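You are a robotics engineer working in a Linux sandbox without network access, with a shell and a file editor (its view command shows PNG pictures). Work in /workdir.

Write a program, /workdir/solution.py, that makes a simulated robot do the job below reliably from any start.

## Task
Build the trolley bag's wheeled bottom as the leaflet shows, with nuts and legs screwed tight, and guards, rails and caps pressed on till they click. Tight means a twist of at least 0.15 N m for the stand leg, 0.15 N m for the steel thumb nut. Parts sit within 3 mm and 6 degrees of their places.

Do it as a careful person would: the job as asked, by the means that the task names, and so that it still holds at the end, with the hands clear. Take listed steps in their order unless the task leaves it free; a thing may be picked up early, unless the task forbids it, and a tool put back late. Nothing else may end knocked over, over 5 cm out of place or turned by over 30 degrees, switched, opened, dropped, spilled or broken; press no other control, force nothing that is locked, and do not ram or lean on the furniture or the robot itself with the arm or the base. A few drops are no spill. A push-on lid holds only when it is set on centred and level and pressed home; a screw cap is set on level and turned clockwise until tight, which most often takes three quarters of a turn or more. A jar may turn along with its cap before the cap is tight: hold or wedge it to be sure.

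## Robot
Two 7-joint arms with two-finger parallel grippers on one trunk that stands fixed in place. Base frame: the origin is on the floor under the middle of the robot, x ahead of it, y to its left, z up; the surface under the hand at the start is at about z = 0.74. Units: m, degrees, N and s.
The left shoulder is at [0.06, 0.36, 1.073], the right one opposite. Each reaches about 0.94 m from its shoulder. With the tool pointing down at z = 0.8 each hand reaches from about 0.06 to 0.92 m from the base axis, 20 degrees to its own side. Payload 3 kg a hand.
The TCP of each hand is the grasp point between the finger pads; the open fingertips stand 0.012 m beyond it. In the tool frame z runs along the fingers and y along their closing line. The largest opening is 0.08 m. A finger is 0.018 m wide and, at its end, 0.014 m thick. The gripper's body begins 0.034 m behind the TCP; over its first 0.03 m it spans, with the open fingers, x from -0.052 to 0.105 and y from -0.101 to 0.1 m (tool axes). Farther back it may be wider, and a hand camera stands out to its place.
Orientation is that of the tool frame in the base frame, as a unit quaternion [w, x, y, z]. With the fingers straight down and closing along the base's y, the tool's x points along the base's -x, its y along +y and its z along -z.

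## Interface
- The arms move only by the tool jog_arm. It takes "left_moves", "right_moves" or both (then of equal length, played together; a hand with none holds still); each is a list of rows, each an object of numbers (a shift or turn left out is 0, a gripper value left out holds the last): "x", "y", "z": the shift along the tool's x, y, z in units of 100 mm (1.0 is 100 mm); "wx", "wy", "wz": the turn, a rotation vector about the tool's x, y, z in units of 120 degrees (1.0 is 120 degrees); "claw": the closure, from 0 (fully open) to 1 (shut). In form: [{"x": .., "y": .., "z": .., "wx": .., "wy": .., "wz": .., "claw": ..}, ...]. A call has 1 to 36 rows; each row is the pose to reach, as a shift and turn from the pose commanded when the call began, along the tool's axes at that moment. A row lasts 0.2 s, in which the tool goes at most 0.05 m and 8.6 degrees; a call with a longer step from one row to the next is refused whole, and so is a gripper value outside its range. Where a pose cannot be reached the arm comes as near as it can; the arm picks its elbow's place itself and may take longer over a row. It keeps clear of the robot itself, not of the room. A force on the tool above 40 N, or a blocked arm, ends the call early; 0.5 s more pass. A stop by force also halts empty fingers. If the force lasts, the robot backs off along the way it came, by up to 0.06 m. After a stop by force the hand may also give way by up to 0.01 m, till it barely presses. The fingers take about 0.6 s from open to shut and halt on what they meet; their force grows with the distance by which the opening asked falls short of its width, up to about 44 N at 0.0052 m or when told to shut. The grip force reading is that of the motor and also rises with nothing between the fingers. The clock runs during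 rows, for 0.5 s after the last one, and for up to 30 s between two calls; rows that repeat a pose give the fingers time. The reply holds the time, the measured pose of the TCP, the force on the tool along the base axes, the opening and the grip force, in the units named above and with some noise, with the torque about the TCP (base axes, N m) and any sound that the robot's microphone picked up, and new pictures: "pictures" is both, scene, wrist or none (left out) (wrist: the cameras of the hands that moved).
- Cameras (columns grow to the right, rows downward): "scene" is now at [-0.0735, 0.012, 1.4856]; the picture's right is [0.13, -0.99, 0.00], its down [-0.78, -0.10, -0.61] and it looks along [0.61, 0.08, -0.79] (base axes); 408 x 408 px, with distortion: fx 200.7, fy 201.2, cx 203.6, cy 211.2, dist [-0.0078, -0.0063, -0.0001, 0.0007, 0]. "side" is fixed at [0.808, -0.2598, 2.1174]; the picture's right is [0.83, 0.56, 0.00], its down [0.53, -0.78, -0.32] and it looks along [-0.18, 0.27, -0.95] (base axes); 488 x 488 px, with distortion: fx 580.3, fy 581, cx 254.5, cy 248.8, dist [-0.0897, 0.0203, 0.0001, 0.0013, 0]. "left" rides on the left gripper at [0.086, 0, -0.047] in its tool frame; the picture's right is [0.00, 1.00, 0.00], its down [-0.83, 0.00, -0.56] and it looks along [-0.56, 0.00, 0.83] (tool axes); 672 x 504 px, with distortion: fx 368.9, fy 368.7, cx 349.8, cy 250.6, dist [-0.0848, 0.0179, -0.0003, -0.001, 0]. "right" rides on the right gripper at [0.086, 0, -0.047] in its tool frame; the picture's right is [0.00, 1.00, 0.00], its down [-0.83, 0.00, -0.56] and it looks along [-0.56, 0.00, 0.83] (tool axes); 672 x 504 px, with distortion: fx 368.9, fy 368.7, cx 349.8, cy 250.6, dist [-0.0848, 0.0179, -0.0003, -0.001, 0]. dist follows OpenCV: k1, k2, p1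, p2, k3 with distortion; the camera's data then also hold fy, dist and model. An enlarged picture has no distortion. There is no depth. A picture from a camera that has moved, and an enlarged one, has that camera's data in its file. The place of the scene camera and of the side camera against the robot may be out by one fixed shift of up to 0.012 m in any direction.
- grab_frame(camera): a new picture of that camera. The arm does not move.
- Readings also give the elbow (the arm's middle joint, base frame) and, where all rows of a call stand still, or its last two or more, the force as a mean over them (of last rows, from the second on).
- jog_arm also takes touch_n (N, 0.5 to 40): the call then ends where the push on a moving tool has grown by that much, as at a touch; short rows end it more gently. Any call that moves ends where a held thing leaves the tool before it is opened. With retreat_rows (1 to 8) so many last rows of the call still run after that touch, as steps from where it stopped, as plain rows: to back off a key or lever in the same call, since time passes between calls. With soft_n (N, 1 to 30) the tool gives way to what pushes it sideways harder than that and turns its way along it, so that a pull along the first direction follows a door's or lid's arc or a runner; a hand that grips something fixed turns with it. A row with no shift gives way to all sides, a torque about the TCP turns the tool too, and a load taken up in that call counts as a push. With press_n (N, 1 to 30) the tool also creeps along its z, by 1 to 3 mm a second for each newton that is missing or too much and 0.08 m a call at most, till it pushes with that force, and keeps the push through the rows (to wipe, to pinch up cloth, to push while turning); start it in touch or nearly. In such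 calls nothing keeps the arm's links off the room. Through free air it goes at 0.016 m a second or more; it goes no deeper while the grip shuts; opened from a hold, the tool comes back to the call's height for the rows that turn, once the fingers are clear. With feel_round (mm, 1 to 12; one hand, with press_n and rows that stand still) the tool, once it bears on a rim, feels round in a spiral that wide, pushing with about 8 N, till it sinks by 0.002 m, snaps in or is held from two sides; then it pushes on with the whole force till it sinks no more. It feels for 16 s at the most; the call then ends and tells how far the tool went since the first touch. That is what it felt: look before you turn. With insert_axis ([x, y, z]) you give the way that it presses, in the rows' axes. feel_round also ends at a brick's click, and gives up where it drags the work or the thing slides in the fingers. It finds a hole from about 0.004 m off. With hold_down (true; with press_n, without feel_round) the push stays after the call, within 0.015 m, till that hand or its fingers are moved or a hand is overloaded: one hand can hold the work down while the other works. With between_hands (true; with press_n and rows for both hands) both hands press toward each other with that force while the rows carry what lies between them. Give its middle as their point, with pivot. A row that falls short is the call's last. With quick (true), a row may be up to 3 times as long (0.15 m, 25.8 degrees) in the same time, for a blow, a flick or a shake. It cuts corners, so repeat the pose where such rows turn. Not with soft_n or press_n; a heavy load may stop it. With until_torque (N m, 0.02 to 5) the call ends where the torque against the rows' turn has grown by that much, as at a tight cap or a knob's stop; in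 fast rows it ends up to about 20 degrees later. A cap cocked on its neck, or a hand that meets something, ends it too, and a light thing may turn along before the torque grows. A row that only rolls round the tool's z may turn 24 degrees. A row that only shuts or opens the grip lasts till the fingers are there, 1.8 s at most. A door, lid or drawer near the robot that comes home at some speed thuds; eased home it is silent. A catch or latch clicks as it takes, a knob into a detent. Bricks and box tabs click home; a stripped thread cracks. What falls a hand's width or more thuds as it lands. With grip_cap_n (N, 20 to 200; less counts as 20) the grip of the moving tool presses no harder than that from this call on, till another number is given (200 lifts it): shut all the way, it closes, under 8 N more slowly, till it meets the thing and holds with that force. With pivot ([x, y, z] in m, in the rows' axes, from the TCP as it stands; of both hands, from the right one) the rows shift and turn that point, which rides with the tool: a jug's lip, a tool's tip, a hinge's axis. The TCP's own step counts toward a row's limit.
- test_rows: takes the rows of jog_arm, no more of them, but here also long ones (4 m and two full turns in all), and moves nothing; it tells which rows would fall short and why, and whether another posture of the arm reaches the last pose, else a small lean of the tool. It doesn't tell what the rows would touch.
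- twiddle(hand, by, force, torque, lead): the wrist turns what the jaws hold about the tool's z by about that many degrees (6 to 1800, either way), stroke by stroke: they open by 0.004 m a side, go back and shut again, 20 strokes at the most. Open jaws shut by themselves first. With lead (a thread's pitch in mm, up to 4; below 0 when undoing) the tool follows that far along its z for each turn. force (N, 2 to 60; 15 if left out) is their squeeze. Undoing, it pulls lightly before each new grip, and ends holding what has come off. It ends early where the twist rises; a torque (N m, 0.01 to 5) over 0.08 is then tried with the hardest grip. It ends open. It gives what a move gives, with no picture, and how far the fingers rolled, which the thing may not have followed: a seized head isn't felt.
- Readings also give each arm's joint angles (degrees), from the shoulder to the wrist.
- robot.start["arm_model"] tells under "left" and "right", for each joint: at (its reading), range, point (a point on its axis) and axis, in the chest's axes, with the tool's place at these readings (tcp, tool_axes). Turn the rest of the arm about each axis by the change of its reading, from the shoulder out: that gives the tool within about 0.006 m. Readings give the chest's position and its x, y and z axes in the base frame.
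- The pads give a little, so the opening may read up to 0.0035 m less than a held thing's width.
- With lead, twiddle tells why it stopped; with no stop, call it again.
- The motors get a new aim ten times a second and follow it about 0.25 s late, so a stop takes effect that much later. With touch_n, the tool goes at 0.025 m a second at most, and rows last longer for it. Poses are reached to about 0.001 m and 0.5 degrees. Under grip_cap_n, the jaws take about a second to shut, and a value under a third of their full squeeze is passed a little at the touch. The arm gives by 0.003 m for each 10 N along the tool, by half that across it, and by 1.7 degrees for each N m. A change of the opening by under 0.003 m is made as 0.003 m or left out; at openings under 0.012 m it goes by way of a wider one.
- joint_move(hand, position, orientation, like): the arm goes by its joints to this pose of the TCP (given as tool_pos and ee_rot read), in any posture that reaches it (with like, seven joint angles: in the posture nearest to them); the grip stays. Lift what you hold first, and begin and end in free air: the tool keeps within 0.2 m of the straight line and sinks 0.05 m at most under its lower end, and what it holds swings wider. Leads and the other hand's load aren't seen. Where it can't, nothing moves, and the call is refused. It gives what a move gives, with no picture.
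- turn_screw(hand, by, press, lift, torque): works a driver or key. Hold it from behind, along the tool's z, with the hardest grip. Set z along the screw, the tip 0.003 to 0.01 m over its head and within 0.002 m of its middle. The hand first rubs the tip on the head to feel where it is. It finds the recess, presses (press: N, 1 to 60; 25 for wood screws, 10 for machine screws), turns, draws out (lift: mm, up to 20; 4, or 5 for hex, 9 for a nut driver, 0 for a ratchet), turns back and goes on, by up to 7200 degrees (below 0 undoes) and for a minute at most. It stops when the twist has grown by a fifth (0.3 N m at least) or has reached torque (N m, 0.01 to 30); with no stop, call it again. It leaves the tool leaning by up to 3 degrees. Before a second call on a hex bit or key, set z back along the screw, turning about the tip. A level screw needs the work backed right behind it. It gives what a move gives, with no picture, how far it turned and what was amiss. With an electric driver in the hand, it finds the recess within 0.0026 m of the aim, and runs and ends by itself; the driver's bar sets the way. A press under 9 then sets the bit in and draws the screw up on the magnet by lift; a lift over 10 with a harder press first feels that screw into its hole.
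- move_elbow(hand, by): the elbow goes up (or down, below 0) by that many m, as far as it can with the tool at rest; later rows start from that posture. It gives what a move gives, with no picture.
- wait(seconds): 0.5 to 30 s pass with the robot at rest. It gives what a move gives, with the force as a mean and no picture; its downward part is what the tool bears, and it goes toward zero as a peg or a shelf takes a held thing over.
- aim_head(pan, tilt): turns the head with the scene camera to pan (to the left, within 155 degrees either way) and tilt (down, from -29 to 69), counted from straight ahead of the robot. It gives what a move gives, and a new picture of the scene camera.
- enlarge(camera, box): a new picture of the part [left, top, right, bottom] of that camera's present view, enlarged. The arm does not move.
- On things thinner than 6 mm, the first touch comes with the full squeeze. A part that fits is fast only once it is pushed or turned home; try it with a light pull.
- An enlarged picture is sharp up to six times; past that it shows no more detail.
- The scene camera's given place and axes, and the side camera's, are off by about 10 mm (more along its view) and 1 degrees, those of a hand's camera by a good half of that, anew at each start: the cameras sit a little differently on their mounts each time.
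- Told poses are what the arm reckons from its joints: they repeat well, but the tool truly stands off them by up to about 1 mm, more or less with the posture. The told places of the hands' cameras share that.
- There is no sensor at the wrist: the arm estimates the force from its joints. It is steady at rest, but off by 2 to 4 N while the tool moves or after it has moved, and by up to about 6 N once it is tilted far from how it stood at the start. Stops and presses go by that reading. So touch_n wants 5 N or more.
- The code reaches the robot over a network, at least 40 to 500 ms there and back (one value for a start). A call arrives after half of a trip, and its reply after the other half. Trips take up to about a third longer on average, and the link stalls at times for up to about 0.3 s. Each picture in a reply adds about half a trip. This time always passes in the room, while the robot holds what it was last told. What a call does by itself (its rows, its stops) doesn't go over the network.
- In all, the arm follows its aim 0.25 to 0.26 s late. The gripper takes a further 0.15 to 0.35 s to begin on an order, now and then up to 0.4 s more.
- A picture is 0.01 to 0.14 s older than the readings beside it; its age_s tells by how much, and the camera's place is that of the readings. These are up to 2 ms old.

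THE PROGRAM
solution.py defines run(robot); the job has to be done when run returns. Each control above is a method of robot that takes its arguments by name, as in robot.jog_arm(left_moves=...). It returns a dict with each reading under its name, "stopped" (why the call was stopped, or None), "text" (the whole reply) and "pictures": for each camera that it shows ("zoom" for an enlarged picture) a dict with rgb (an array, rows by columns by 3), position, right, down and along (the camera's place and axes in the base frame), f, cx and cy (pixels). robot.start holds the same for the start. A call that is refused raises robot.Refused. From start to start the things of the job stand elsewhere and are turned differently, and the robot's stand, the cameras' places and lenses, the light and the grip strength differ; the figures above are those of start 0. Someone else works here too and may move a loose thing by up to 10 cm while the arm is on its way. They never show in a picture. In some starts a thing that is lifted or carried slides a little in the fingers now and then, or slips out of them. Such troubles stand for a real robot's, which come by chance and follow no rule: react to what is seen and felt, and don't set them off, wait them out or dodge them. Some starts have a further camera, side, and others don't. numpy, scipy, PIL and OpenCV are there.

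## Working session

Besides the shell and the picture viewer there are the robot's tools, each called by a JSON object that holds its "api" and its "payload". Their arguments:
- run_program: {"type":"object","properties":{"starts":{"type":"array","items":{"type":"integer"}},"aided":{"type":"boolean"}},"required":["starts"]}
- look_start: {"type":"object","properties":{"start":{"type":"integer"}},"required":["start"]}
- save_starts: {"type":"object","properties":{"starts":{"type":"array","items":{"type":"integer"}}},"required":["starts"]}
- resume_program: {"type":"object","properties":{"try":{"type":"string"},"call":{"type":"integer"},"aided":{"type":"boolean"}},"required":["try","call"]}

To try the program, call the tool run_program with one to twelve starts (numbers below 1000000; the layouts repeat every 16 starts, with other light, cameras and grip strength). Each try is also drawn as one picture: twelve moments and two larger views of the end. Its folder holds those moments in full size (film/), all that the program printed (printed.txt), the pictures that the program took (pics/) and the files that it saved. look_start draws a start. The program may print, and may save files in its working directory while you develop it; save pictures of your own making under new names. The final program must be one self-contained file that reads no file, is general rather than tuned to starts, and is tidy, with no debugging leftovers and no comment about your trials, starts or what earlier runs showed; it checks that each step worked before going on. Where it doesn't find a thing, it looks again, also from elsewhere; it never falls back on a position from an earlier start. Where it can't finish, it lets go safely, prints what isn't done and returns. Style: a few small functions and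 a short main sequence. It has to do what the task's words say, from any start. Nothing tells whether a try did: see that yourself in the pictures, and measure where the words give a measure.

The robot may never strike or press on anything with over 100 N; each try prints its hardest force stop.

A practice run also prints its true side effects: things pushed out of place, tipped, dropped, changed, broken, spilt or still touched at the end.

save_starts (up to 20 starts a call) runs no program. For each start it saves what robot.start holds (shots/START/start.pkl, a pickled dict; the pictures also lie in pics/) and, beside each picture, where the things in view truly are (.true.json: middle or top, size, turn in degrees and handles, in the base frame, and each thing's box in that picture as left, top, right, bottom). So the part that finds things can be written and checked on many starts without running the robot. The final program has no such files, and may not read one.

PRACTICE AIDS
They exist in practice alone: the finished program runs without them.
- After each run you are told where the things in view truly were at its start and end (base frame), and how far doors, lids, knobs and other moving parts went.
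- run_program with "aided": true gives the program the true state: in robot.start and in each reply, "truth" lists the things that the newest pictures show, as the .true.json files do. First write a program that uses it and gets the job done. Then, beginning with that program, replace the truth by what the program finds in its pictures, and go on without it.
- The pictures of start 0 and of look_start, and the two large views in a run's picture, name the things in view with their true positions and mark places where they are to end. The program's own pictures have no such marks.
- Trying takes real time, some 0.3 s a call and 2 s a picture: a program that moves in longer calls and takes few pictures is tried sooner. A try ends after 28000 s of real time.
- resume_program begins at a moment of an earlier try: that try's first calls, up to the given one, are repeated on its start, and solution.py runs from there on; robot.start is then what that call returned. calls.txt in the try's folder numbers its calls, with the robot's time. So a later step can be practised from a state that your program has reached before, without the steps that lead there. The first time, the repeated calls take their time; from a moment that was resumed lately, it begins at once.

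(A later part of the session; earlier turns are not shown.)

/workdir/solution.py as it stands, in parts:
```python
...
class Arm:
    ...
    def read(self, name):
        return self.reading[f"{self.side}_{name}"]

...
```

```bash
cd /workdir && for r in 041_start65 042_start54 043_start102; do echo == $r; grep -E "^(cost|drag|plan|TROUBLE|measure|tight|loose|idle|lowered)" runs/$r/log.txt | cut -c1-150; done; grep -n -m1 -B6 -A2 "stops so far" runs/043_start102/log.txt | cut -c1-260
```

```text
== 041_start65
measure kick plate [ 749.  -333.9  757.1] 176.5 0.42 [0.47, 0.42]
cost inf direct inf start inf finish 0.5 0
TROUBLE the kick plate cannot be gripped as it lies
measure kick plate [ 781.5 -117.9  741.2] 0.0 0.77 [0.84, 0.77]
cost inf direct inf start inf finish 1.5 0
measure kick plate [ 781.6 -118.   740.9] 0.0 0.77 [0.82, 0.77]
cost inf direct inf start inf finish 1.3 0
drag right 31.6 [ 782. -118.  755.] [-70.   0.   0.] [15. -0.  0.]
lowered [ 0.4 -0.1  1.2]
measure kick plate [ 718.4 -117.8  741.3] 0.0 0.78 [0.83, 0.78]
cost 34.0 direct 34.0 start 28.4 finish 1.3 0
plan right True [90. -0.  0.] [90. -0.  0.] [62. -0.  0.] 0 2.4 0 False
measure kick plate [ 718.2 -118.   741.5] 0.0 0.77 [0.83, 0.77, 0.78]
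lowered [ 0.7  0.6 -0. ]
== 042_start54
measure kick plate [ 845.5 -130.6  756.9] 5.6 0.13 [0.13, 0.22]
TROUBLE the kick plate is not where it was seen
measure kick plate [793.8 -31.2 758.7] 23.6 0.82 [0.89, 0.82]
cost inf direct inf start inf finish 1.5 0
drag right 102.1 [790. -32. 772.] [  8. -18.   0.] [ 15. -20.   0.]
lowered [0.7 0.9 2.4]
measure kick plate [803.2 -48.7 755.7] 14.2 0.87 [0.91, 0.87]
cost 40.2 direct inf start 17.7 finish 1.5 2
plan right False [ 72. -12.  12.] [ -0. -20.   0.] [-6.  0.  0.] 0 13.2 0 False
measure kick plate [803.1 -48.8 756. ] 14.4 0.84 [0.9, 0.87, 0.84]
TROUBLE the fingers do not get down to the part
measure kick plate [803.1 -48.6 755.8] 14.4 0.9 [0.9, 0.9]
cost 43.2 direct inf start 17.9 finish 1.5 3
plan right False [ 72. -12.   9.] [ -0. -20.  -3.] [-6. -0.  0.] 0 13.4 0 False
measure kick plate [803.2 -48.6 755.7] 14.3 0.86 [0.91, 0.9, 0.86]
lowered [0.5 0.1 4.6]
measure kick plate [656.6 116.4 769.1] 0.0 0.96 [0.96, 0.96]
cost 33.8 direct 33.8 start 27.8 finish 1.5 0
plan left True [-0. -0.  0.] [-90.  -0.   0.] [62. -0.  0.] 0 2.4 0 False
measure kick plate [656.8 116.5 769.4] 0.0 0.95 [0.96, 0.97, 0.95]
lowered [ 0.3  0.3 -0. ]
== 043_start102
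measure leg [636.7 189.1 781.5] 91.9 0.75 [0.75, 0.81]
cost inf direct inf start inf finish 1.9 0
drag left 1.8 [637. 189. 807.] [ 32. -32.   0.] [-15.  -0.   0.]
lowered [0.4 1.1 0.9]
measure leg [668.  157.3 780.8] 92.0 0.77 [0.77, 0.79]
cost 32.8 direct inf start 1.0 finish 1.9 60
plan left False [-46.   2.  -0.] [29. -0. -0.] [-29. -13.  14.] 90 1.2000000000000002 0 False
measure leg [667.9 157.3 780.7] 91.9 0.68 [0.77, 0.79, 0.68]
lowered [ 0.3 -0.1  4.9]
measure leg [665.2 115.3 785.2] 92.1 0.73 [0.88, 0.73]
cost 21.0 direct inf start 0.6 finish 1.9 62
plan left False [-151.  -32.    0.] [-91.  60.   0.] [-6. 50.  0.] 0 1.2000000000000002 0 False
measure leg [665.2 115.4 785. ] 92.0 0.7 [0.89, 0.71, 0.7]
lowered [0.6 0.2 0.4]
measure leg [665.9 164.5 793.1] 0.0 0.71 [0.71, 0.74]
cost 2.0 direct 2.0 start 0.0 finish 1.9 0
plan left True [-24.  -0.   0.] [29. -0.  0.] [ -76. -108.    9.] 0 0 150 False
measure leg [665.  164.7 794.3] 0.0 0.58 [0.58, 0.76, 0.72]
lowered [-0.3  0.2  5.3]
idle 0.16
loose leg 0.04 0 0 0.1 9/56 5/56 -1/56 6/56 2/56 4/56 1/56 0/56 -5/56 6/56 4/56 -10/56 -8/56 -18/56 6/56 -7/56 -14/56 -18/56 -6/56 -5/56 -10/56 -6/56 
tight leg 0.36 0 0 0.1 42/57 48/57
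tight leg 0.5 0 0 0.0 57/57 48/57
1:   . 3781.2 l 12  [358.4 559.2 999.8] [19.9 -0.2 -0. ] [-0.5, -0.4, -0.7] 0.21 0.0799 J -18 -29 -17 158 -10 50 -6 E 1.39 stops so far: 1, the hardest at 40 N
2-   . 3786.7 r 18  [627.5  80.8 988.6] [37.7 -0.1 -0. ] [3.2, -0.8, 0.7] 0.23 0.0799 J 7 43 44 79 -31 70 16 E 1.26 stops so far: 1, the hardest at 40 N
3-   picture 1 base again
```

```bash
cd /workdir && sed -n '1352,1361p;1491,1498p' runs/039_start69/log.txt | cut -c1-330; for s in 78 79; do echo == $s; grep -m1 -B5 -A2 "stops so far" runs/039_start$s/log.txt | cut -c1-330; done; echo; grep -B8 "TROUBLE the \(leg\|guard\) has slipped" runs/039_start78/log.txt | grep -v "^   \." | cut -c1-200
```

```text
   . 1673.5 l 9  [428.2 299.5 845.4] [-8.8 -7.3 -0.1] [-1.0, 1.9, -0.6] 0.04 0.0349 J 62 30 -65 140 -120 -33 119 E 1.33 left hand out of reach, approached as far as the arm can: row 2 (row 2: joint 6, 7 at its end (1 is at the shoulder); short by 0.038 m and 4.0 degrees)
   . 1674.3 l 1  [428.1 300.7 849.3] [-8.9 -7.8  0. ] [-0.6, 2.0, 0.6] 0.1 0.0349 J 62 29 -66 141 -121 -33 120 E 1.33 left hand out of reach, approached as far as the arm can: row 1 (row 1: joint 6, 7 at its end (1 is at the shoulder); short by 0.016 m and 0.0 degrees)
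   . 1676.4 l 5  [400.6 398.2 790.1] [ -0.1 -12.1  -0.6] [-0.6, 1.2, -3.4] 0.07 0.0349 J 29 23 -49 161 -68 -23 53 E 1.34
   . 1677.2 l 1  [400.7 397.4 783.5] [  0.2 -12.   -0.1] [-0.6, 3.1, -3.1] -0.03 0.0349 J 31 26 -50 161 -65 -25 51 E 1.33
   . 1678.0 l 1  [401.5 398.3 783.8] [  0.2 -12.1  -0.1] [-0.2, 2.1, -2.7] 0.0 0.0349 J 30 26 -50 161 -65 -25 52 E 1.33
   . 1682.1 l 19 {'touch_n': 7} [401.1 398.3 760.6] [  0.2 -12.1  -0.1] [-0.7, 0.5, -0.9] -0.01 0.0349 J 27 31 -44 161 -55 -28 44 E 1.31 stopped in row 18 (left hand): the force on the tool changed by as much as was asked; the commanded pose now lies on the row's line, as far along as the tool got
lowered [ 0.1  0.2 -0.1]
   . 1683.3 l 1  [401.1 398.3 760.6] [  0.2 -12.1  -0.1] [-0.7, 1.1, -1.0] -0.06 0.0428 J 27 31 -44 161 -55 -28 44 E 1.31
   . 1684.0 l 1  [401.6 399.1 795.9] [  0.2 -12.2  -0. ] [1.5, 1.8, -2.0] 0.14 0.0428 J 24 18 -44 163 -64 -18 47 E 1.35
TROUBLE the left arm does not get to the place
   . 1895.7 l 3  [ 465.1 -168.7  800.7] [-46.4 -32.5  -0.2] [0.9, 2.5, -0.7] -0.03 0.0248 J -119 -42 164 113 -50 -11 57 E 1.25
   . 1896.5 l 1  [ 467.2 -168.3  792.7] [-46.4 -32.5  -0.2] [-0.9, 0.9, -0.5] 0.08 0.0248 J -119 -44 163 112 -50 -12 57 E 1.25
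   . 1897.2 l 1  [ 465.9 -168.4  792.4] [-46.4 -32.5  -0.2] [-1.1, 1.6, -1.0] 0.07 0.0248 J -118 -44 162 112 -49 -12 57 E 1.25
   . 1901.6 l 18 {'touch_n': 7} [ 465.6 -167.6  770. ] [-46.4 -32.5  -0.2] [-0.7, 0.2, 1.6] 0.12 0.0248 J -116 -48 160 111 -47 -15 58 E 1.23 stopped in row 18 (left hand): the force on the tool changed by as much as was asked; the commanded pose now lies on the row's line, as far along as the tool got
lowered [-0.3  0.8  0.1]
   . 1902.7 l 1  [ 465.5 -167.6  769.9] [-46.4 -32.5  -0.2] [-1.0, 0.1, 1.0] 0.13 0.0338 J -116 -48 160 111 -47 -15 58 E 1.23
   . 1903.6 l 1  [ 466.  -167.8  804.6] [-46.5 -32.5  -0.1] [-0.5, 2.7, -1.0] -0.05 0.0338 J -120 -42 164 114 -50 -10 56 E 1.26
TROUBLE the left arm does not get to the place
== 78
held nut [-2.1 -0.   0.7 -0.1 -0.3 -0. ] 0.41
base [-0.7  0.2  0.6  0.   0.1  0. ] [   0.6  2642.04]
   . 1221.4 r 1  [ 519.9 -192.2  801.5] [30.   0.7 -0.3] [-0.7, 0.5, -0.8] -0.1 0.024 J 42 22 -19 138 17 22 -22 E 1.34
   . 1223.2 r 11 {'touch_n': 7} [ 519.9 -192.3  797.3] [30.   0.7 -0.3] [0.3, 0.7, 0.5] -0.01 0.024 J 41 23 -18 138 18 22 -22 E 1.33 stopped in row 6 (right hand): the force on the tool changed by as much as was asked; the commanded pose now lies on the row's line, as far along as the tool got
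lowered [-0.3 -0.2  7.7]
   . 1224.7 r 4 {'until_torque': 0.35} [ 520.7 -191.5  796.9] [-7.8 -0.  -0.2] [-1.7, -1.1, -1.4] -0.05 0.0238 J 48 24 -24 138 25 22 10 E 1.33 stops so far: 1, the hardest at 40 N stopped in row 4 (right hand): the force on the tool passed its limit at 40 N (the readings are from after the stop); the commanded pose is now the me
   . 1226.0 r 1  [ 520.7 -191.4  797. ] [-7.7 -0.  -0.1] [-1.4, -1.1, -1.1] -0.07 0.0317 J 48 24 -24 138 25 22 10 E 1.33 stops so far: 1, the hardest at 40 N
   . 1226.8 r 1  [ 520.8 -191.3  831.8] [-7.7 -0.1 -0.1] [0.9, -0.7, -1.1] 0.0 0.0317 J 51 18 -28 139 20 26 14 E 1.35 stops so far: 1, the hardest at 40 N
== 79
   picture 147 over nut
measure nut [ 737.7 -393.   749.7] 23.4 0.56 [0.68, 0.6, 0.56]
   . 1227.1 r 1  [ 743.3 -402.9  807.4] [44.8  0.9 10.5] [-1.6, -0.4, 0.9] 0.15 0.0319 J -24 52 25 84 -16 58 -42 E 1.21
   . 1227.9 r 1  [ 740.1 -399.4  782.4] [42.5 -0.6 11.3] [-0.8, 0.4, 2.2] -0.03 0.0319 J -25 53 25 85 -15 54 -41 E 1.2
   . 1229.9 r 7 {'touch_n': 9} [ 735.6 -396.7  757.9] [42.6 -0.6 11.3] [-1.8, 0.1, 2.0] 0.07 0.0319 J -24 55 24 85 -15 52 -40 E 1.19
   . 1231.0 r 1  [ 735.4 -396.9  758.8] [42.5 -0.5 11.5] [-1.8, -0.1, 2.9] -0.03 0.0238 J -24 55 24 85 -15 52 -41 E 1.19 stops so far: 1, the hardest at 40 N stopped in row 1 (right hand): the force on the tool passed its limit at 40 N (the readings are from after the stop); the commanded pose is now the measured one
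taken -0.8 [-0.8 -0.3 -0.6 -0.1  0.1  0. ]
   . 1231.8 r 1  [ 738.3 -399.5  777.5] [42.6 -0.5 11.5] [-2.1, -0.3, -1.2] 0.05 0.0238 J -25 54 24 85 -15 54 -41 E 1.2 stops so far: 1, the hardest at 40 N

lowered [-0.   0.6  3.8]
TROUBLE the leg has slipped in the fingers
--
lowered [-0.2 -0.4  5.9]
TROUBLE the guard has slipped in the fingers
```

```bash
cd /workdir && python3 build.py final && wc solution.py && (python3 -m pyflakes solution.py 2>&1 | head) ; awk 'length>120{print FILENAME": "FNR": "length}' solution.py; sed -n 1,184p src/a_geometry.py
```

```text
 1934 12931 94634 solution.py
python3.13: No module named pyflakes
solution.py: 207: 129
solution.py: 253: 123
solution.py: 270: 139
solution.py: 276: 130
solution.py: 277: 142
solution.py: 280: 122
solution.py: 463: 125
solution.py: 860: 122
solution.py: 902: 122
solution.py: 943: 121
solution.py: 950: 127
solution.py: 1210: 121
solution.py: 1290: 122
solution.py: 1467: 126
solution.py: 1851: 127
"""Builds the wheeled bottom of a trolley bag with two arms.

Every part is a small model of convex solids. The hand cameras find a part by its colour and
outline and measure it by its edges; a planner picks the arm and grasp, and sets the part down
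on the way where it has to be turned over or passed on. Lengths are in m unless marked as mm.
"""
from contextlib import suppress
from copy import copy
from dataclasses import dataclass, replace
from functools import cached_property, lru_cache
from itertools import product

import cv2
import numpy as np
from numpy.lib.stride_tricks import sliding_window_view
from numpy.linalg import inv, norm
from scipy.optimize import least_squares
from scipy.spatial import ConvexHull
from scipy.spatial.transform import Rotation

MM = 0.001
TABLE = 0.74


# ---------------------------------------------------------------- geometry

def shift(x=0.0, y=0.0, z=0.0):
    T = np.eye(4)
    T[:3, 3] = x, y, z
    return T


def twist(v):
    """The pose given by a shift v[:3] and a rotation vector v[3:]."""
    T = shift(*v[:3])
    T[:3, :3] = cv2.Rodrigues(np.array(v[3:], float))[0]
    return T


def untwist(T):
    return np.r_[T[:3, 3], Rotation.from_matrix(T[:3, :3]).as_rotvec()]


def turn(axis, degrees):
    return twist(np.eye(6)[3 + "xyz".index(axis)] * np.radians(degrees))


def about(point, T):
    """The motion T, made about a point instead of the origin."""
    return shift(*point) @ T @ shift(*-np.asarray(point))


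def apply(T, points):
    return np.asarray(points) @ T[:3, :3].T + T[:3, 3]


def angle(a, b):
    return np.degrees(np.arctan2(norm(np.cross(a, b), axis=-1), np.dot(a, b)))


def heading(T):
    """How far a pose is turned about the upright axis."""
    return np.degrees(np.arctan2(T[1, 0] - T[0, 1], T[0, 0] + T[1, 1]))


def unit(v):
    return v / norm(v, axis=-1, keepdims=True)


def toward(a, b):
    """The shortest turn from one direction to another."""
    return twist((0, 0, 0, *unit(np.cross(a, b) + 1e-12) * np.radians(angle(a, b))))


def ring(r, z, x=0, y=0, n=32):
    a = np.arange(n) * 2 * np.pi / n
    return np.c_[x + r * np.cos(a), y + r * np.sin(a), np.full(n, z)]


def lathe(*profile, x=0, y=0, n=32):
    return np.vstack([ring(r, z, x, y, n) for r, z in profile])


def slab(length, width, r, z0, z1, x=0):
    """A plate with rounded corners."""
    a = np.radians(np.add.outer(np.arange(4) * 90, np.linspace(0, 90, 6))).ravel()
    u = x + np.repeat([1, -1, -1, 1], 6) * (length / 2 - r) + r * np.cos(a)
    v = np.repeat([1, 1, -1, -1], 6) * (width / 2 - r) + r * np.sin(a)
    return np.vstack([np.c_[u, v, np.full(24, z)] for z in (z0, z1)])


def prism(profile, y0, y1):
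    return np.array([(x, y, z) for x, z in profile for y in (y0, y1)], float)


def box(x0, x1, y0, y1, z0, z1):
    return prism(product((x0, x1), (z0, z1)), y0, y1)


def cage(x0, x1, y0, y1, z0, z1, step):
    """Points on the face z1 of a box and on the edges that lead away from it, and fewer on its sides."""
    low, high = np.array([x0, y0, z1]), np.array([x1, y1, z0])
    steps = np.ceil(abs(high - low) / step).astype(int)
    ijk = np.array(list(np.ndindex(*steps + 1)))
    sides = np.sum(ijk[:, :2] % steps[:2] == 0, 1)
    sparse = (ijk[:, 2] % 2 == 0) & (ijk.sum(1) % 2 == 0)
    return (low + (high - low) * ijk / steps)[(ijk[:, 2] == 0) | (sides + sparse > 1)]


def pin(x, y, r, z0, z1):
    return lathe((r, z0), (r, z1 - 2), (r - 1, z1), x=x, y=y, n=16)


def paired(*solids):
    """The solids together with their copies half a turn about z."""
    return [s * (k, k, 1) for s in solids for k in (1, -1)]


class Shape:
    """Convex solids and circles (x, y, z, radius, facing), all in mm, with points along their edges.

    Shiny solids take up room, but their outline is not relied on.
    """

    def __init__(self, solids, circles=(), shiny=(), step=2.5):
        hulls = [ConvexHull(np.asarray(s, float) * MM) for s in [*solids, *shiny]]
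        self.solids = [h.points[h.vertices] for h in hulls]
        self.planes = [np.unique(h.equations.round(7), axis=0) for h in hulls]
        self.corners = np.vstack(self.solids)
        self.middle = (self.corners.min(0) + self.corners.max(0)) / 2
        rows = np.array([row for h in hulls[:len(solids)] for row in self.edge_points(h, step * MM)])
        rows = rows[~self.seams(rows[:, :3], rows[:, 6:9], rows[:, 9:])]
        rims = [np.r_[(p * r + (x, y, z)) * MM, np.cross((0, 0, 1), p) * r * MM * np.pi / 8, 0, 0, up, 0, 0, up]
                for x, y, z, r, up in circles for p in ring(1, 0, n=16)]
        self.points, self.spans, self.left, self.right = np.split(np.vstack([rows, *rims]), 4, axis=1)
        self.sharp = (np.sum(self.left * self.right, 1) < 0.8) | (np.arange(len(self.points)) >= len(rows))

    @staticmethod
    def edge_points(hull, step):
        """Rows of a point, the piece of edge it stands for, and the normals of the two faces there."""
        for face, neighbours in enumerate(hull.neighbors):
            for k, other in enumerate(neighbours):
                left, right = hull.equations[[face, other], :3]
                if face < other and left @ right < 0.9999:
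                    a, b = hull.points[np.delete(hull.simplices[face], k)]
                    n = max(1, round(norm(b - a) / step))
                    yield from (np.r_[a + (b - a) * (i + 0.5) / n, (b - a) / n, left, right] for i in range(n))

    def holds(self, points, depth=0):
        return np.any([(points @ p[:, :3].T + p[:, 3]).max(1) < -depth for p in self.planes], axis=0)

    def seams(self, points, left, right):
        """Which edge points lie where two solids join without a crease."""
        across = 0.3 * MM * (left - right)
        return (self.holds(points + across) | self.holds(points - across)) & ~self.holds(
            points + 0.3 * MM * (left + right))

    def hides(self, points, eye, grow=-0.1 * MM):
        hidden = np.zeros(len(points), bool)
        for p in self.planes:
            near, far = points @ p[:, :3].T + p[:, 3] - grow, p[:, :3] @ eye + p[:, 3] - grow
            t = near / (near - far + 1e-12)
            hidden |= np.where(near > far, t, 0).max(1).clip(0) < np.where(near < far, t, 1).min(1).clip(None, 1)
        return hidden

    def visible(self, eye):
        """The indices of the outline and crease points that show from the eye."""
        sight = eye - self.points
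        left, right = np.sum(sight * self.left, 1) > 0, np.sum(sight * self.right, 1) > 0
        i = np.flatnonzero((left != right) | (left & self.sharp))
        return i[~self.hides(self.points[i], eye)]


def joined(things):
    """One shape made of several (shape, pose); every other edge point of theirs is enough."""
    whole = copy(things[0][0])
    whole.solids = [apply(T, solid) for shape, T in things for solid in shape.solids]
    whole.planes = [planes @ inv(T) for shape, T in things for planes in shape.planes]
    rows = [np.c_[apply(T, s.points), 2 * s.spans @ T[:3, :3].T, s.left @ T[:3, :3].T, s.right @ T[:3, :3].T]
            for s, T in things]
    whole.points, whole.spans, whole.left, whole.right = np.split(np.vstack(rows)[::2], 4, axis=1)
    whole.sharp = np.concatenate([shape.sharp for shape, _ in things])[::2]
    return whole
```

```bash
cd /workdir && sed -n '1,/^class Bench/p' src/c_vision.py
```

```text
# ---------------------------------------------------------------- seeing

# Colours as (log red/green, log blue/green), counted from the colour of the mat.
COLOURS = {"mat": (0, 0), "board": (0.52, -0.07), "grey": (0.35, 0.17), "red": (1.2, 0.23), "orange": (0.95, -0.42),
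           "teal": (-0.25, 0.2), "yellow": (0.5, -0.8)}
WIDE = (14, 12, 9, 6, 4, 3, 2, 2)
SURE = 0.52  # the share of its outline that has to show for a part to count as clearly seen
LEVEL = TABLE + 12 * MM
LEAFLET_SLOPE = 1.75
CELL = 1.5 * MM
ORIGIN = np.array([0.1, -0.78])
GRID = np.stack(np.meshgrid(np.arange(720), np.arange(1040), indexing="ij"), -1) * CELL + ORIGIN


def cells(points):
    """The grid cells under the points, as an index for any map of the table."""
    ij = np.rint((np.asarray(points)[..., :2] - ORIGIN) / CELL).astype(int).clip(0, np.array(GRID.shape[:2]) - 1)
    return ij[..., 0], ij[..., 1]


def disc(radius):
    return cv2.getStructuringElement(cv2.MORPH_ELLIPSE, (2 * round(radius / CELL) + 1,) * 2)


def grown(mask, by):
    """A mask with its border moved out, or in for a length below 0."""
    return (cv2.dilate if by > 0 else cv2.erode)(mask.astype(np.uint8), disc(abs(by))) > 0


def blur(image, sigma):
    return cv2.GaussianBlur(image.astype(np.float32), (0, 0), sigma)


def octant(normals):
    """Which of the eight directions of the edge maps lies nearest to each normal."""
    return np.rint(np.arctan2(normals[:, 1], normals[:, 0]) * 8 / np.pi).astype(int) % 8


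def camera_pose(picture):
    T = shift(*picture["position"])
    T[:3, :3] = Rotation.from_matrix(np.c_[picture["right"], picture["down"], picture["along"]]).as_matrix()
    return T


class View:
    """A picture with its camera's pose, and the things (shape, pose) known to stand in front of others."""

    def __init__(self, picture, screens=()):
        self.pose = self.told = camera_pose(picture)
        self.focal = np.array([picture["f"], picture["fy"]])
        self.centre, self.distortion = np.array([picture["cx"], picture["cy"]]), picture["dist"]
        self.screens = list(screens)
        self.rgb = picture["rgb"]
        self.image = blur(np.sqrt(self.rgb + 10.0), 0.8)
        self.grain = 2 * np.median(norm(self.image[:, 2:] - self.image[:, :-2], axis=2)) + 0.1

    @property
    def eye(self):
        return self.pose[:3, 3]

    def behind(self, things):
        """The same view with more things in front."""
        view = copy(self)
        view.screens = self.screens + things
        return view

    def unscreened(self):
        view = copy(self)
        view.screens = []
        return view

    def pixels(self, points):
        """Where points given in the camera's axes appear."""
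        x, y = (points[:, :2] / points[:, 2:].clip(MM)).clip(-1.3, 1.3).T
        k1, k2, p1, p2, _ = self.distortion
        r = x * x + y * y
        g = 1 + k1 * r + k2 * r * r
        bent = np.c_[x * g + 2 * p1 * x * y + p2 * (r + 2 * x * x), y * g + 2 * p2 * x * y + p1 * (r + 2 * y * y)]
        return bent * self.focal + self.centre

    def project(self, points):
        return self.pixels(apply(inv(self.pose), points))

    def inside(self, uv):
        return ((uv > 2) & (uv < np.array(self.rgb.shape[1::-1]) - 3)).all(-1)

    def outline(self, shape, T):
        """The edge points of a thing that show: in its own axes, as pixels, their normals and lengths."""
        i = shape.visible(apply(inv(T), self.eye))
        for other, S in self.screens:
            i = i[~other.hides(apply(inv(S) @ T, shape.points[i]), apply(inv(S), self.eye), 1.2 * MM)]
        uv = self.project(apply(T, shape.points[i]))
        along = 10 * (self.project(apply(T, shape.points[i] + shape.spans[i] / 10)) - uv)
        length = norm(along, axis=1) + 1e-9
        keep = self.inside(uv)
        return shape.points[i][keep], uv[keep], (along[:, ::-1] * (-1, 1) / length[:, None])[keep], length[keep]

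    def edges(self, uv, normal, reach):
        """How far along each normal the nearest strong edge lies, and its clearness from 0 to 1."""
        if not len(uv):
            return np.zeros(0), np.zeros(0)
        k = np.arange(-reach - 1, reach + 1.01, 0.5)
        at, beside = uv[:, None] + k[:, None] * normal[:, None], normal[:, None, ::-1] * (1, -1)
        line = sum(cv2.remap(self.image, np.float32(at + t * beside), None, cv2.INTER_CUBIC, borderMode=cv2.BORDER_REPLICATE)
                   for t in (-2.6, 0, 2.6))
        g = norm(line[:, 2:] - line[:, :-2], axis=2) / 3
        peak = (g[:, 1:-1] >= g[:, 2:]) & (g[:, 1:-1] > g[:, :-2])
        j = np.argmax(peak * np.sqrt(g[:, 1:-1]) * np.exp(-(k[2:-2] / reach) ** 2), 1) + 1
        a, b, c = (g[np.arange(len(uv)), j + d] for d in (-1, 0, 1))
        offset = k[j + 1] + (0.25 * (a - c) / np.minimum(a - 2 * b + c, -1e-6)).clip(-0.5, 0.5)
        return offset, peak.any(1) * b * b / (b * b + (0.5 * self.grain + 0.06) ** 2)

    def agreement(self, shape, T, ends=False):
        """The share of a thing's outline that the picture bears out, and that outline's length in pixels.

        With ends, only the edges count that run across most others, as a long thing's ends do.
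        """
        _, uv, normal, length = self.outline(shape, T)
        if ends:
            length = length * (normal @ np.linalg.eigh(normal.T * length @ normal)[1][:, 0]) ** 4
        offset, clear = self.edges(uv, normal, 2)
        return length @ (clear * np.exp(-offset ** 2 / 1.5)) / (length.sum() + (1 if ends else 10)), length.sum()

    def slopes(self):
        """The square of the picture's slope at each pixel, in each of eight directions."""
        gx, gy = (cv2.Sobel(self.image, -1, *d, scale=1 / 8) for d in ((1, 0), (0, 1)))
        return np.float32([np.sum((gx * x + gy * y) ** 2, 2) for x, y, _ in ring(1, 0, n=16)[:8]])

    @cached_property
    def edge_maps(self):
        """How clear an edge each pixel shows, by direction."""
        return np.array([blur(g / (g + 4 * self.grain ** 2), 1) for g in self.slopes()])

    def unexplained_edges(self, cell):
        """Coarser edge maps, in cells of so many pixels, that leave out the edges of the known things."""
        slopes = self.slopes()
        top = slopes.max(0) + 1e-9
        clear = top / (top + self.grain ** 2)
        for shape, T in self.screens:
            _, uv, normal, length = self.unscreened().outline(shape, T)
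            half = normal[:, ::-1] * (1, -1) * length[:, None] / 2
            cv2.polylines(clear, np.rint(np.stack([uv - half, uv + half], 1)).astype(np.int32), False, 0, 5)
        spread = np.ones((2 * cell + 1,) * 2)
        maps = [blur(cv2.dilate(clear * (g / top) ** 3, spread), 0.7 * cell)[::cell, ::cell] for g in slopes]
        return maps - 0.5 * np.mean(maps, 0)

    def slide(self, shape, T, reach, across=(0, 0, 1)):
        """The pose shifted in a plane, by up to reach pixels, to where its outline fits best."""
        _, uv, normal, length = self.outline(shape, T)
        maps, votes = np.pad(self.edge_maps, ((0,), (reach,), (reach,))), np.zeros((2 * reach + 1,) * 2)
        for (u, v), k, w in zip(np.rint(uv).astype(int), octant(normal), length):
            votes += w * maps[k, v:v + len(votes), u:u + len(votes)]
        step = (np.array(np.unravel_index(votes.argmax(), votes.shape))[::-1] - reach) * votes.any()
        sight = apply(T, shape.middle) - self.eye
        moved = sight + self.pose[:3, :2] @ (step / self.focal) * (sight @ self.pose[:3, 2])
        return shift(*moved * (sight @ across) / (moved @ across) - sight) @ T

    def colour_map(self, white, z):
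        """The colour's index (-1 where unseen) and the brightness of each cell of the plane at height z."""
        logs = np.log(blur(self.rgb, 0.9) + 6)
        chroma = logs[..., [0, 2]] - logs[..., 1:2] - white
        index = np.argmin([norm(chroma - c, axis=2) for c in COLOURS.values()], 0).astype(np.float32)
        for shape, T in self.screens:
            for solid in shape.solids:
                polygon = cv2.convexHull(self.project(apply(T, solid)).astype(np.int32))
                cv2.fillConvexPoly(index, polygon, -1)
                cv2.polylines(index, [polygon], True, -1, 7)
        at = self.project(np.c_[GRID.reshape(-1, 2), np.full(GRID.size // 2, z)]).reshape(GRID.shape).astype(np.float32)
        return (cv2.remap(index, at, None, cv2.INTER_NEAREST, borderValue=-1),
                cv2.remap(logs.mean(2), at, None, cv2.INTER_LINEAR))


def mat_colour(view):
    """The chroma of the green mat in this camera, which serves as its white balance."""
    logs = np.log(blur(view.rgb, 1.5) + 6).reshape(-1, 3)
    chroma = logs[:, [0, 2]] - logs[:, 1:2]
    centre = np.array([-0.38, -0.12])
    for radius in (0.25, 0.15, 0.1):
        near = norm(chroma - centre, axis=1) < radius
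        centre = np.median(chroma[near], 0) if near.any() else centre
    return centre


def adjust(sights, spread, reaches):
    """Fits numbers x, each within about its spread, till shapes lie on the pictures' edges.

    sights(x) lists triples of a view, a shape and that shape's pose in the camera's axes.
    """
    spread = np.asarray(spread, float)
    x = np.zeros(len(spread))
    for reach in reaches:
        found = []
        for view, shape, T in sights(x):
            points, uv, normal, length = view.outline(shape, view.pose @ T)
            offset, clear = view.edges(uv, normal, reach)
            found.append((points, uv + offset[:, None] * normal, normal, clear * np.minimum(length, 5) / 5))

        def misses(x):
            return np.concatenate([np.sum((view.pixels(apply(T, points)) - edge) * normal, 1)
                                   for (view, _, T), (points, edge, normal, _) in zip(sights(x), found)])

        miss = misses(x)
        slope = np.stack([(misses(x + 1e-3 * d) - miss) * 1e3 for d in np.diag(spread)], 1)
        step = np.zeros(len(x))
        for scale in (reach, reach / 2, reach / 4):
            weight = np.concatenate([f[3] for f in found]) / (1 + ((miss + slope @ step) / scale) ** 2) / scale ** 2
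            step = -np.linalg.solve(slope.T * weight @ slope + np.eye(len(x)), slope.T * weight @ miss + x / spread)
        x = x + step * spread
    return x


def fit(shape, T, views, spread, reaches=(5, 4, 3, 2, 2), axes=None):
    """The pose near T that matches the views best; spread: mm along, then degrees about, the axes."""
    axes = shift(*apply(T, shape.middle)) if axes is None else axes

    def moved(x):
        return axes @ twist(x) @ inv(axes) @ T

    spread = np.r_[np.array(spread[:3]) * MM, np.radians(spread[3:])] + 1e-6
    return moved(adjust(lambda x: [(v, shape, inv(v.pose) @ moved(x)) for v in views], spread, reaches))


def support(view, shape, T):
    """A view's agreement with a pose, allowing for the millimetre by which the camera's told place may be off."""
    T = fit(shape, T, [view], (1, 1, 1, 0, 0, 0), (3, 2))
    ends, length = view.agreement(shape, T, ends=True)
    return min(view.agreement(shape, T)[0], ends + 0.1 if length > 20 else 1)


def best_fit(shape, starts, view, spread, reaches=WIDE, axes=None):
    """The best of the fits from several starts, and its agreement; the first start is favoured."""
    poses = [fit(shape, T, [view], spread, reaches, axes) for T in starts]
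    shares = np.array([view.agreement(shape, T)[0] for T in poses])
    k = np.argmax(shares + 0.06 * (np.arange(len(poses)) == 0))
    return poses[k], shares[k]


def levelled(T):
    """The nearest pose whose z axis is upright."""
    return shift(*T[:3, 3]) @ turn("z", heading(T))


def hand_eye(views, base):
    """The error of a hand camera's mount, and the base's pose, from views of the base and the open fingers."""
    marks = np.array([(*p, 0) for p in LEG_STUDS + CRADLE_STUDS]) * MM
    x, seen, base = np.zeros(12), [], levelled(base)
    spread = np.array([0.006] * 3 + [0.01] * 3 + [0.02] * 3 + [1e-5, 1e-5, 0.05])

    def misses(x):
        rows = [(apply(v.told @ twist(x[:6]) @ T, marks) - apply(base @ twist(x[6:]), marks)) / norm(T[:3, 3]) / 0.002
                for v, T in seen]
        return np.r_[np.ravel(rows), x / spread]

    for view in views:
        view.pose = view.told @ twist(x[:6])
        T = fit(BASE, view.slide(BASE, base @ twist(x[6:]), 30), [view], (10, 10, 10, 0.7, 0.7, 2), WIDE)
        seen.append((view, inv(view.pose) @ T))
        x = least_squares(misses, x, x_scale=spread, loss="soft_l1").x

    def sights(d):
        error = twist(x[:6] + d[:6])
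        return ([(v, BASE, inv(v.told @ error) @ base @ twist(x[6:] + d[6:])) for v in views]
                + [(v.unscreened(), PADS, inv(CAMERA @ error)) for v in views])

    x = x + adjust(sights, spread, (6, 4, 3, 2, 2))
    return twist(x[:6]), base @ twist(x[6:])


def merit(shape, T, views, likely=1):
    """How much outline, in pixels, speaks for a pose."""
    return sum((likely * share - 0.3) * length for share, length in (v.agreement(shape, T) for v in views))


def glimpse(part, view):
    """A part's merit in a single view, in which a long part that looks rolled over seldom is so."""
    return merit(part.shape, part.pose, [view], 1 if part.kind.round or tilt(part.kind, part.pose) < 40 else 0.8)


def resting(shape, roll, yaw, x, y, z):
    """The pose of a shape, rolled about its length and turned, that rests on height z with its middle at x, y."""
    T = turn("z", yaw) @ turn("x", roll)
    return shift(*(x, y) - apply(T, shape.middle)[:2], z - apply(T, shape.corners)[:, 2].min()) @ T


def shadow(shape, T, eye, z, border):
    """A shape's silhouette on the plane at height z, as a small mask and the grid cell of its corner."""
    solids = [apply(T, s) - eye for s in shape.solids]
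    spots = [(eye[:2] + s[:, :2] * (z - eye[2]) / s[:, 2:] - ORIGIN) / CELL for s in solids]
    corner = np.vstack(spots).min(0).astype(int) - border
    mask = np.zeros(np.vstack(spots).max(0).astype(int) - corner + border + 2, np.uint8)
    for s in spots:
        cv2.fillConvexPoly(mask, cv2.convexHull(np.rint((s - corner)[:, ::-1] * 8).astype(np.int32)), 1, 8, 3)
    return mask, corner


def guesses(kind, blob, eye, z, ground):
    """Resting poses of a kind, as (score, pose), whose silhouette covers some of a blob and little else.

    The blob is a map with 1 inside, 0 outside and 0.5 where that cannot be told.
    """
    cell = np.argwhere(blob == 1)
    spot = cell.mean(0) * CELL + ORIGIN
    border = max(3, round(0.1 * np.ptp(kind.shape.corners[:, 1]) / CELL))
    found = []
    for roll in kind.rests:
        tries = []
        for yaw in range(0, 360 if roll % 180 else 1 if kind.round else 180, 10):
            T = resting(kind.shape, roll, yaw, *spot, ground[cells(spot)])
            mask, corner = shadow(kind.shape, T, eye, z, border + 1)
            if mask.sum() > 2.5 * len(cell):
                continue
            rim = cv2.dilate(mask, disc(border * CELL)) - mask
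            low = (cell.min(0) - np.array(mask.shape) // 2).clip(0)
            high = np.maximum(cell.max(0) + np.array(mask.shape) // 2, low + mask.shape)
            window = np.pad(blob, ((0, 300), (0, 300)))[low[0]:high[0], low[1]:high[1]].astype(np.float32)
            score = cv2.matchTemplate(window, np.float32(mask / mask.sum() - rim / rim.sum()), cv2.TM_CCORR)
            step = (low + np.unravel_index(score.argmax(), score.shape) - corner) * CELL
            at = spot + step * (eye[2] - apply(T, kind.shape.middle)[2]) / (eye[2] - z)
            tries.append((score.max(), resting(kind.shape, roll, yaw, *at, ground[cells(at)])))
        found += sorted(tries, key=lambda t: -t[0])[:4 if roll % 180 else 2]
    return found


def blobs(mask, least):
    n, labels, stats, _ = cv2.connectedComponentsWithStats(
        cv2.morphologyEx(mask.astype(np.uint8), cv2.MORPH_OPEN, np.ones((2, 2)), anchor=(0, 0)))
    return [labels == k for k in range(1, n) if stats[k, 4] * CELL ** 2 > least]


def standing_out(light, surface):
    """The cells of a plain surface that are much brighter or darker than it is round about."""
    if not surface.any():
        return surface
    level = np.uint8(40 * np.where(surface, light, np.median(light[surface])))
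    return surface & (cv2.absdiff(level, cv2.medianBlur(level, 61)) > 8)


def hull(mask):
    points = cv2.findNonZero(mask.astype(np.uint8))
    return mask if points is None else cv2.fillConvexPoly(mask.astype(np.uint8), cv2.convexHull(points), 1) > 0


def stamp(shape, T, eye, z):
    """A shape's silhouette on the plane at height z, as a map of the whole table."""
    mask, corner = shadow(shape, T, eye, z, 0)
    move = np.float32([[1, 0, corner[1]], [0, 1, corner[0]]])
    return cv2.warpAffine(mask, move, GRID.shape[1::-1], flags=cv2.INTER_NEAREST)


def find_base(view, white):
    """The pose of the base in a view from high up, or None."""
    z = TABLE + BASE_HEIGHT
    mask = grown(grown(view.colour_map(white, z)[0] > list(COLOURS).index("board"), -15 * MM), 15 * MM)
    floor = np.full(mask.shape, z + BASE.corners[:, 2].min())
    poses = [T @ turn("z", flip) for blob in blobs(mask, 0.03) for score, T in guesses(SHELL, blob, view.eye, z, floor)
             if score > 0.6 for flip in (0, 180)]
    poses = [fit(BASE, T, [view], (20, 20, 10, 0.5, 0.5, 8), WIDE) for T in poses]
    best = max(poses, key=lambda T: merit(BASE, T, [view]), default=None)
    return best if poses and view.agreement(BASE, best)[0] > 0.35 else None


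def tidied(kind, T):
    """The same pose, with a round part turned about its axis so that its x axis lies level."""
    if kind.round and abs(T[2, 2]) < 0.9999:
        return T @ turn("z", np.degrees(np.arctan2(-T[2, 0], T[2, 1])))
    return T


def identify(blob, kinds, view, ground):
    """The part that explains a blob best, or None."""
    tries = [(score, kind, T) for kind in kinds for score, T in guesses(kind, blob, view.eye, LEVEL, ground)]
    least = max([0.45] + [t[0] - 0.2 for t in tries])
    ranked = []
    for score, kind, T in (t for t in tries if t[0] > least):
        leans = [twist((0, 0, 0, *p)) for p in ring(0.4, 0, n=5)] if kind.round and T[2, 2] > 0.9 else []
        for lean in [np.eye(4)] + leans:
            S = fit(kind.shape, about(apply(T, kind.shape.middle), lean) @ T, [view], (4, 4, 2, 8, 8, 8))
            part = Part(kind, S, view.agreement(kind.shape, S)[0])
            ranked.append((glimpse(part, view) * score, part))
    return max(ranked, key=lambda r: r[0])[1] if ranked else None


def detect(view, mask, unseen, unsure, kinds, ground):
    """The parts of these kinds that show whole in a view, given a mask of their colour on the table."""
    parts, todo = [], blobs(mask, 130 * MM ** 2)
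    while todo:
        blob = todo.pop()
        part = identify(np.where(blob, 1, 0.5 * (unseen | unsure)), kinds, view, ground)
        if part and part.trust > 0.35:
            spot = grown(stamp(part.shape, part.pose, view.eye, LEVEL), 2 * CELL)
            parts += [part] if unseen[spot].mean() < 0.08 else []
            todo += blobs(blob & ~spot, 200 * MM ** 2) if spot[blob].mean() > 0.1 else []
    return parts


def facings(kind):
    """Turns, some 20 degrees apart, that show a kind from all its sides."""
    for polar in range(0, 181, 15 if kind.round else 20):
        n = 1 if kind.round else int(9 * np.sin(np.radians(polar))) + 1
        yield from (turn("x", polar) @ turn("z", k * 180 / n) for k in range(n))


def hunches(kind, point, view, reach):
    """Rough poses, turned in any way and within reach of a point, ranked by the unexplained edges along them."""
    shape, sight, found = kind.shape, point - view.eye, []
    scale = view.focal[0] / (sight @ view.pose[:3, 2])
    cell = max(2, round(norm(np.ptp(shape.corners, axis=0)) * scale / 50))
    n = round(reach * scale / cell)
    windows = sliding_window_view(np.pad(view.unexplained_edges(cell), ((0,), (n,), (n,))), (2 * n + 1,) * 2, (1, 2))
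    likely = np.exp(-0.5 * np.add.outer(*[np.linspace(-1, 1, 2 * n + 1) ** 2] * 2))
    for side in facings(kind):
        i = shape.visible(shape.middle + norm(sight) * side[2, :3])
        i = i[np.linspace(0, len(i) - 1, 100).astype(int)]
        for spin in range(0, 360, 10):
            T = shift(*point) @ toward((0, 0, -1), sight) @ turn("z", spin) @ side @ shift(*-shape.middle)
            uv = view.project(apply(T, shape.points[i]))
            normal = (view.project(apply(T, shape.points[i] + shape.spans[i])) - uv)[:, ::-1] * (-1, 1)
            u, v = np.rint(uv / cell).astype(int).clip(0, np.array(windows.shape[2:0:-1]) - 1).T
            length = np.float32(norm(normal, axis=1))
            votes = likely * np.tensordot(length / length.sum(), windows[octant(normal), v, u], 1)
            step = (np.array(np.unravel_index(votes.argmax(), votes.shape))[::-1] - n) * cell / scale
            found.append((votes.max(), about(view.eye, toward(sight, sight + view.pose[:3, :2] @ step)) @ T))
    return [T for _, T in sorted(found, key=lambda f: -f[0])]


def search(kind, point, views, reach):
    """Poses, turned in any way, at which two views may show a part of this kind within reach of a point."""
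    for view, other in (views[:2], views[1::-1]):
        bare = view.unscreened()
        poses = [fit(kind.shape, T, [bare], (5, 5, 15, 10, 10, 10), WIDE[1:6])
                 for T in hunches(kind, point, view, reach)[:120]]
        for T in sorted(poses, key=lambda T: -merit(kind.shape, T, [bare]))[:8]:
            sight = T[:3, 3] - view.eye
            T = other.slide(kind.shape, T, 40, np.cross(sight, np.cross(sight, T[:3, 3] - other.eye)))
            yield fit(kind.shape, T, views, (5, 5, 8, 10, 10, 10), WIDE)


def sunk(shape, T, other, S, depth=3 * MM):
    """Whether much of one thing would lie within another."""
    return other.holds(apply(inv(S) @ T, shape.points), depth).mean() > 0.1


def raise_relief(heights, shape, T):
    """Enters the upper side of a shape into a map of heights."""
    for solid, planes in zip(shape.solids, shape.planes):
        i, j = cells(apply(T, solid))
        window = np.s_[i.min():i.max() + 1, j.min():j.max() + 1]
        p = planes @ inv(T)
        z = -(GRID[window] @ p[:, :2].T + p[:, 3] - 0.3 * MM) / np.where(abs(p[:, 2]) < 1e-6, 1e-6, p[:, 2])
        top, bottom = z[..., p[:, 2] > -1e-6].min(2), z[..., p[:, 2] <= -1e-6].max(2)
        heights[window] = np.maximum(heights[window], np.where(top > bottom, top - 0.3 * MM, 0))


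class Bench:
```

```bash
cd /workdir && awk 'length>120{print FNR": "$0}' solution.py; python3 - <<'EOF'
import ast,re
src=open('/workdir/solution.py').read(); t=ast.parse(src)
names=[]
for n in ast.walk(t):
    if isinstance(n,(ast.FunctionDef,ast.ClassDef)): names.append(n.name)
    if isinstance(n,(ast.Import,ast.ImportFrom)): names+= [a.asname or a.name for a in n.names]
    if isinstance(n,ast.Name) and isinstance(n.ctx,ast.Store): names.append(n.id)
    if isinstance(n,ast.Attribute) and isinstance(n.ctx,ast.Store): names.append(n.attr)
    if isinstance(n,ast.arg): names.append(n.arg)
print('used once:',sorted({x for x in names if len(re.findall(r'\b'+x+r'\b',src))<2}))
import builtins
loads={n.id for n in ast.walk(t) if isinstance(n,ast.Name) and isinstance(n.ctx,ast.Load)}
exc={n.name for n in ast.walk(t) if isinstance(n,ast.ExceptHandler)}
print('undefined:',loads-set(names)-set(dir(builtins))-exc)
for f in ast.walk(t):
    if isinstance(f,ast.FunctionDef):
        st={n.id for n in ast.walk(f) if isinstance(n,ast.Name) and isinstance(n.ctx,ast.Store)}|{a.arg for a in f.args.args}
        ld={n.id for n in ast.walk(f) if isinstance(n,ast.Name) and isinstance(n.ctx,ast.Load)}
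        if st-ld-{'_','self'}: print(f.name,st-ld-{'_','self'})
print(sorted(((f.end_lineno-f.lineno+1,f.name) for f in ast.walk(t) if isinstance(f,ast.FunctionDef)),reverse=True)[:10])
EOF
```

```text
207: RAIL = Shape([np.vstack([slab(123.5 - 2 * d, 14.8 - 2 * d, 5.7 - d, z, 13.7 - z) for d, z in ((0, 1.1), (0.3, 0.3), (1.1, 0))])],
253:     return [hold, replace(hold, aside=fair, cost=hold.cost + 8), replace(hold, aside=far, cost=hold.cost + 12, rough=True)]
270:     Kind("nut", NUT, "grey", (0, 90), [Hold(24.6, 6, 3, 180), Hold(24.6, 6, 3, 0, 0, 4, 8, True), lengthwise(12.1)], 9, 11, True, "screw"),
276:     Kind("handle", HANDLE, "teal", (0, 90), [Hold(19.4, 23.5, 9), fallen(19.4, 23.5, 9, 17, 0), fallen(4.3, 2.1, 4, 57, 90)], 13),
277:     Kind("cap", CAP, "red", (0, 90, 180), [Hold(18.8, 6, 4.5, 180), Hold(18.8, 6, 4.5, 0, 0, 4, 8), lengthwise(12.5)], 8.7, 3, True, "click"),
280:     Kind("wheel", WHEEL, "orange", (90, 30), [Hold(20.8, 21, 6), Hold(54, 0, 6, 130, 90, cost=3)], 17, 4.5, True, drop=2),
463:         line = sum(cv2.remap(self.image, np.float32(at + t * beside), None, cv2.INTER_CUBIC, borderMode=cv2.BORDER_REPLICATE)
860:         pose, share = best_fit(seat.shape, [lift @ place for lift in lifts], view, (0.3, 0.3, 2, 0.5, 0.5, 0.5), WIDE[2:])
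902:         return np.where(self.footprint(BASE, self.base), self.base[2, 3], TABLE + BOARD_HEIGHT * np.any(self.boards(), 0))
943:         grey = grey & ~base & (beyond == 0) | standing_out(light, grey & base) | standing_out(light, grey & (beyond > 0))
950:         mask = self.candidates(view, white, 0.25)[1][kind.colour][0] & ~grown(sum(known, np.zeros(self.mat.shape)) > 0, 3 * MM)
1210:         depths = [(k * hold.over, 3 - 3 * k) for k in (1, 0.6, 0.2)] + [(3.3 - z, 7)] * (3.3 < z < 7 and lean % 180 == 0)
1290:         """The ways to lay the part on a free and flat spot, other than at this pose; each lists poses that look alike."""
1467:     """Finds the loose parts anew. One that is lost is sought where it left the hand, then wherever something strange lies."""
1851:     fly(move.arm, bench, above(bench.base @ move.goal @ move.grasp.tool, 0.04), apply(inv(move.grasp.tool), seat.shape.points))
used once: []
undefined: set()
[(28, 'notice'), (26, 'transfer'), (26, 'next_move'), (26, 'guesses'), (26, 'adjust'), (24, 'tighten'), (24, 'hand_eye'), (23, 'slide_base'), (22, 'approach'), (21, 'screw')]
```

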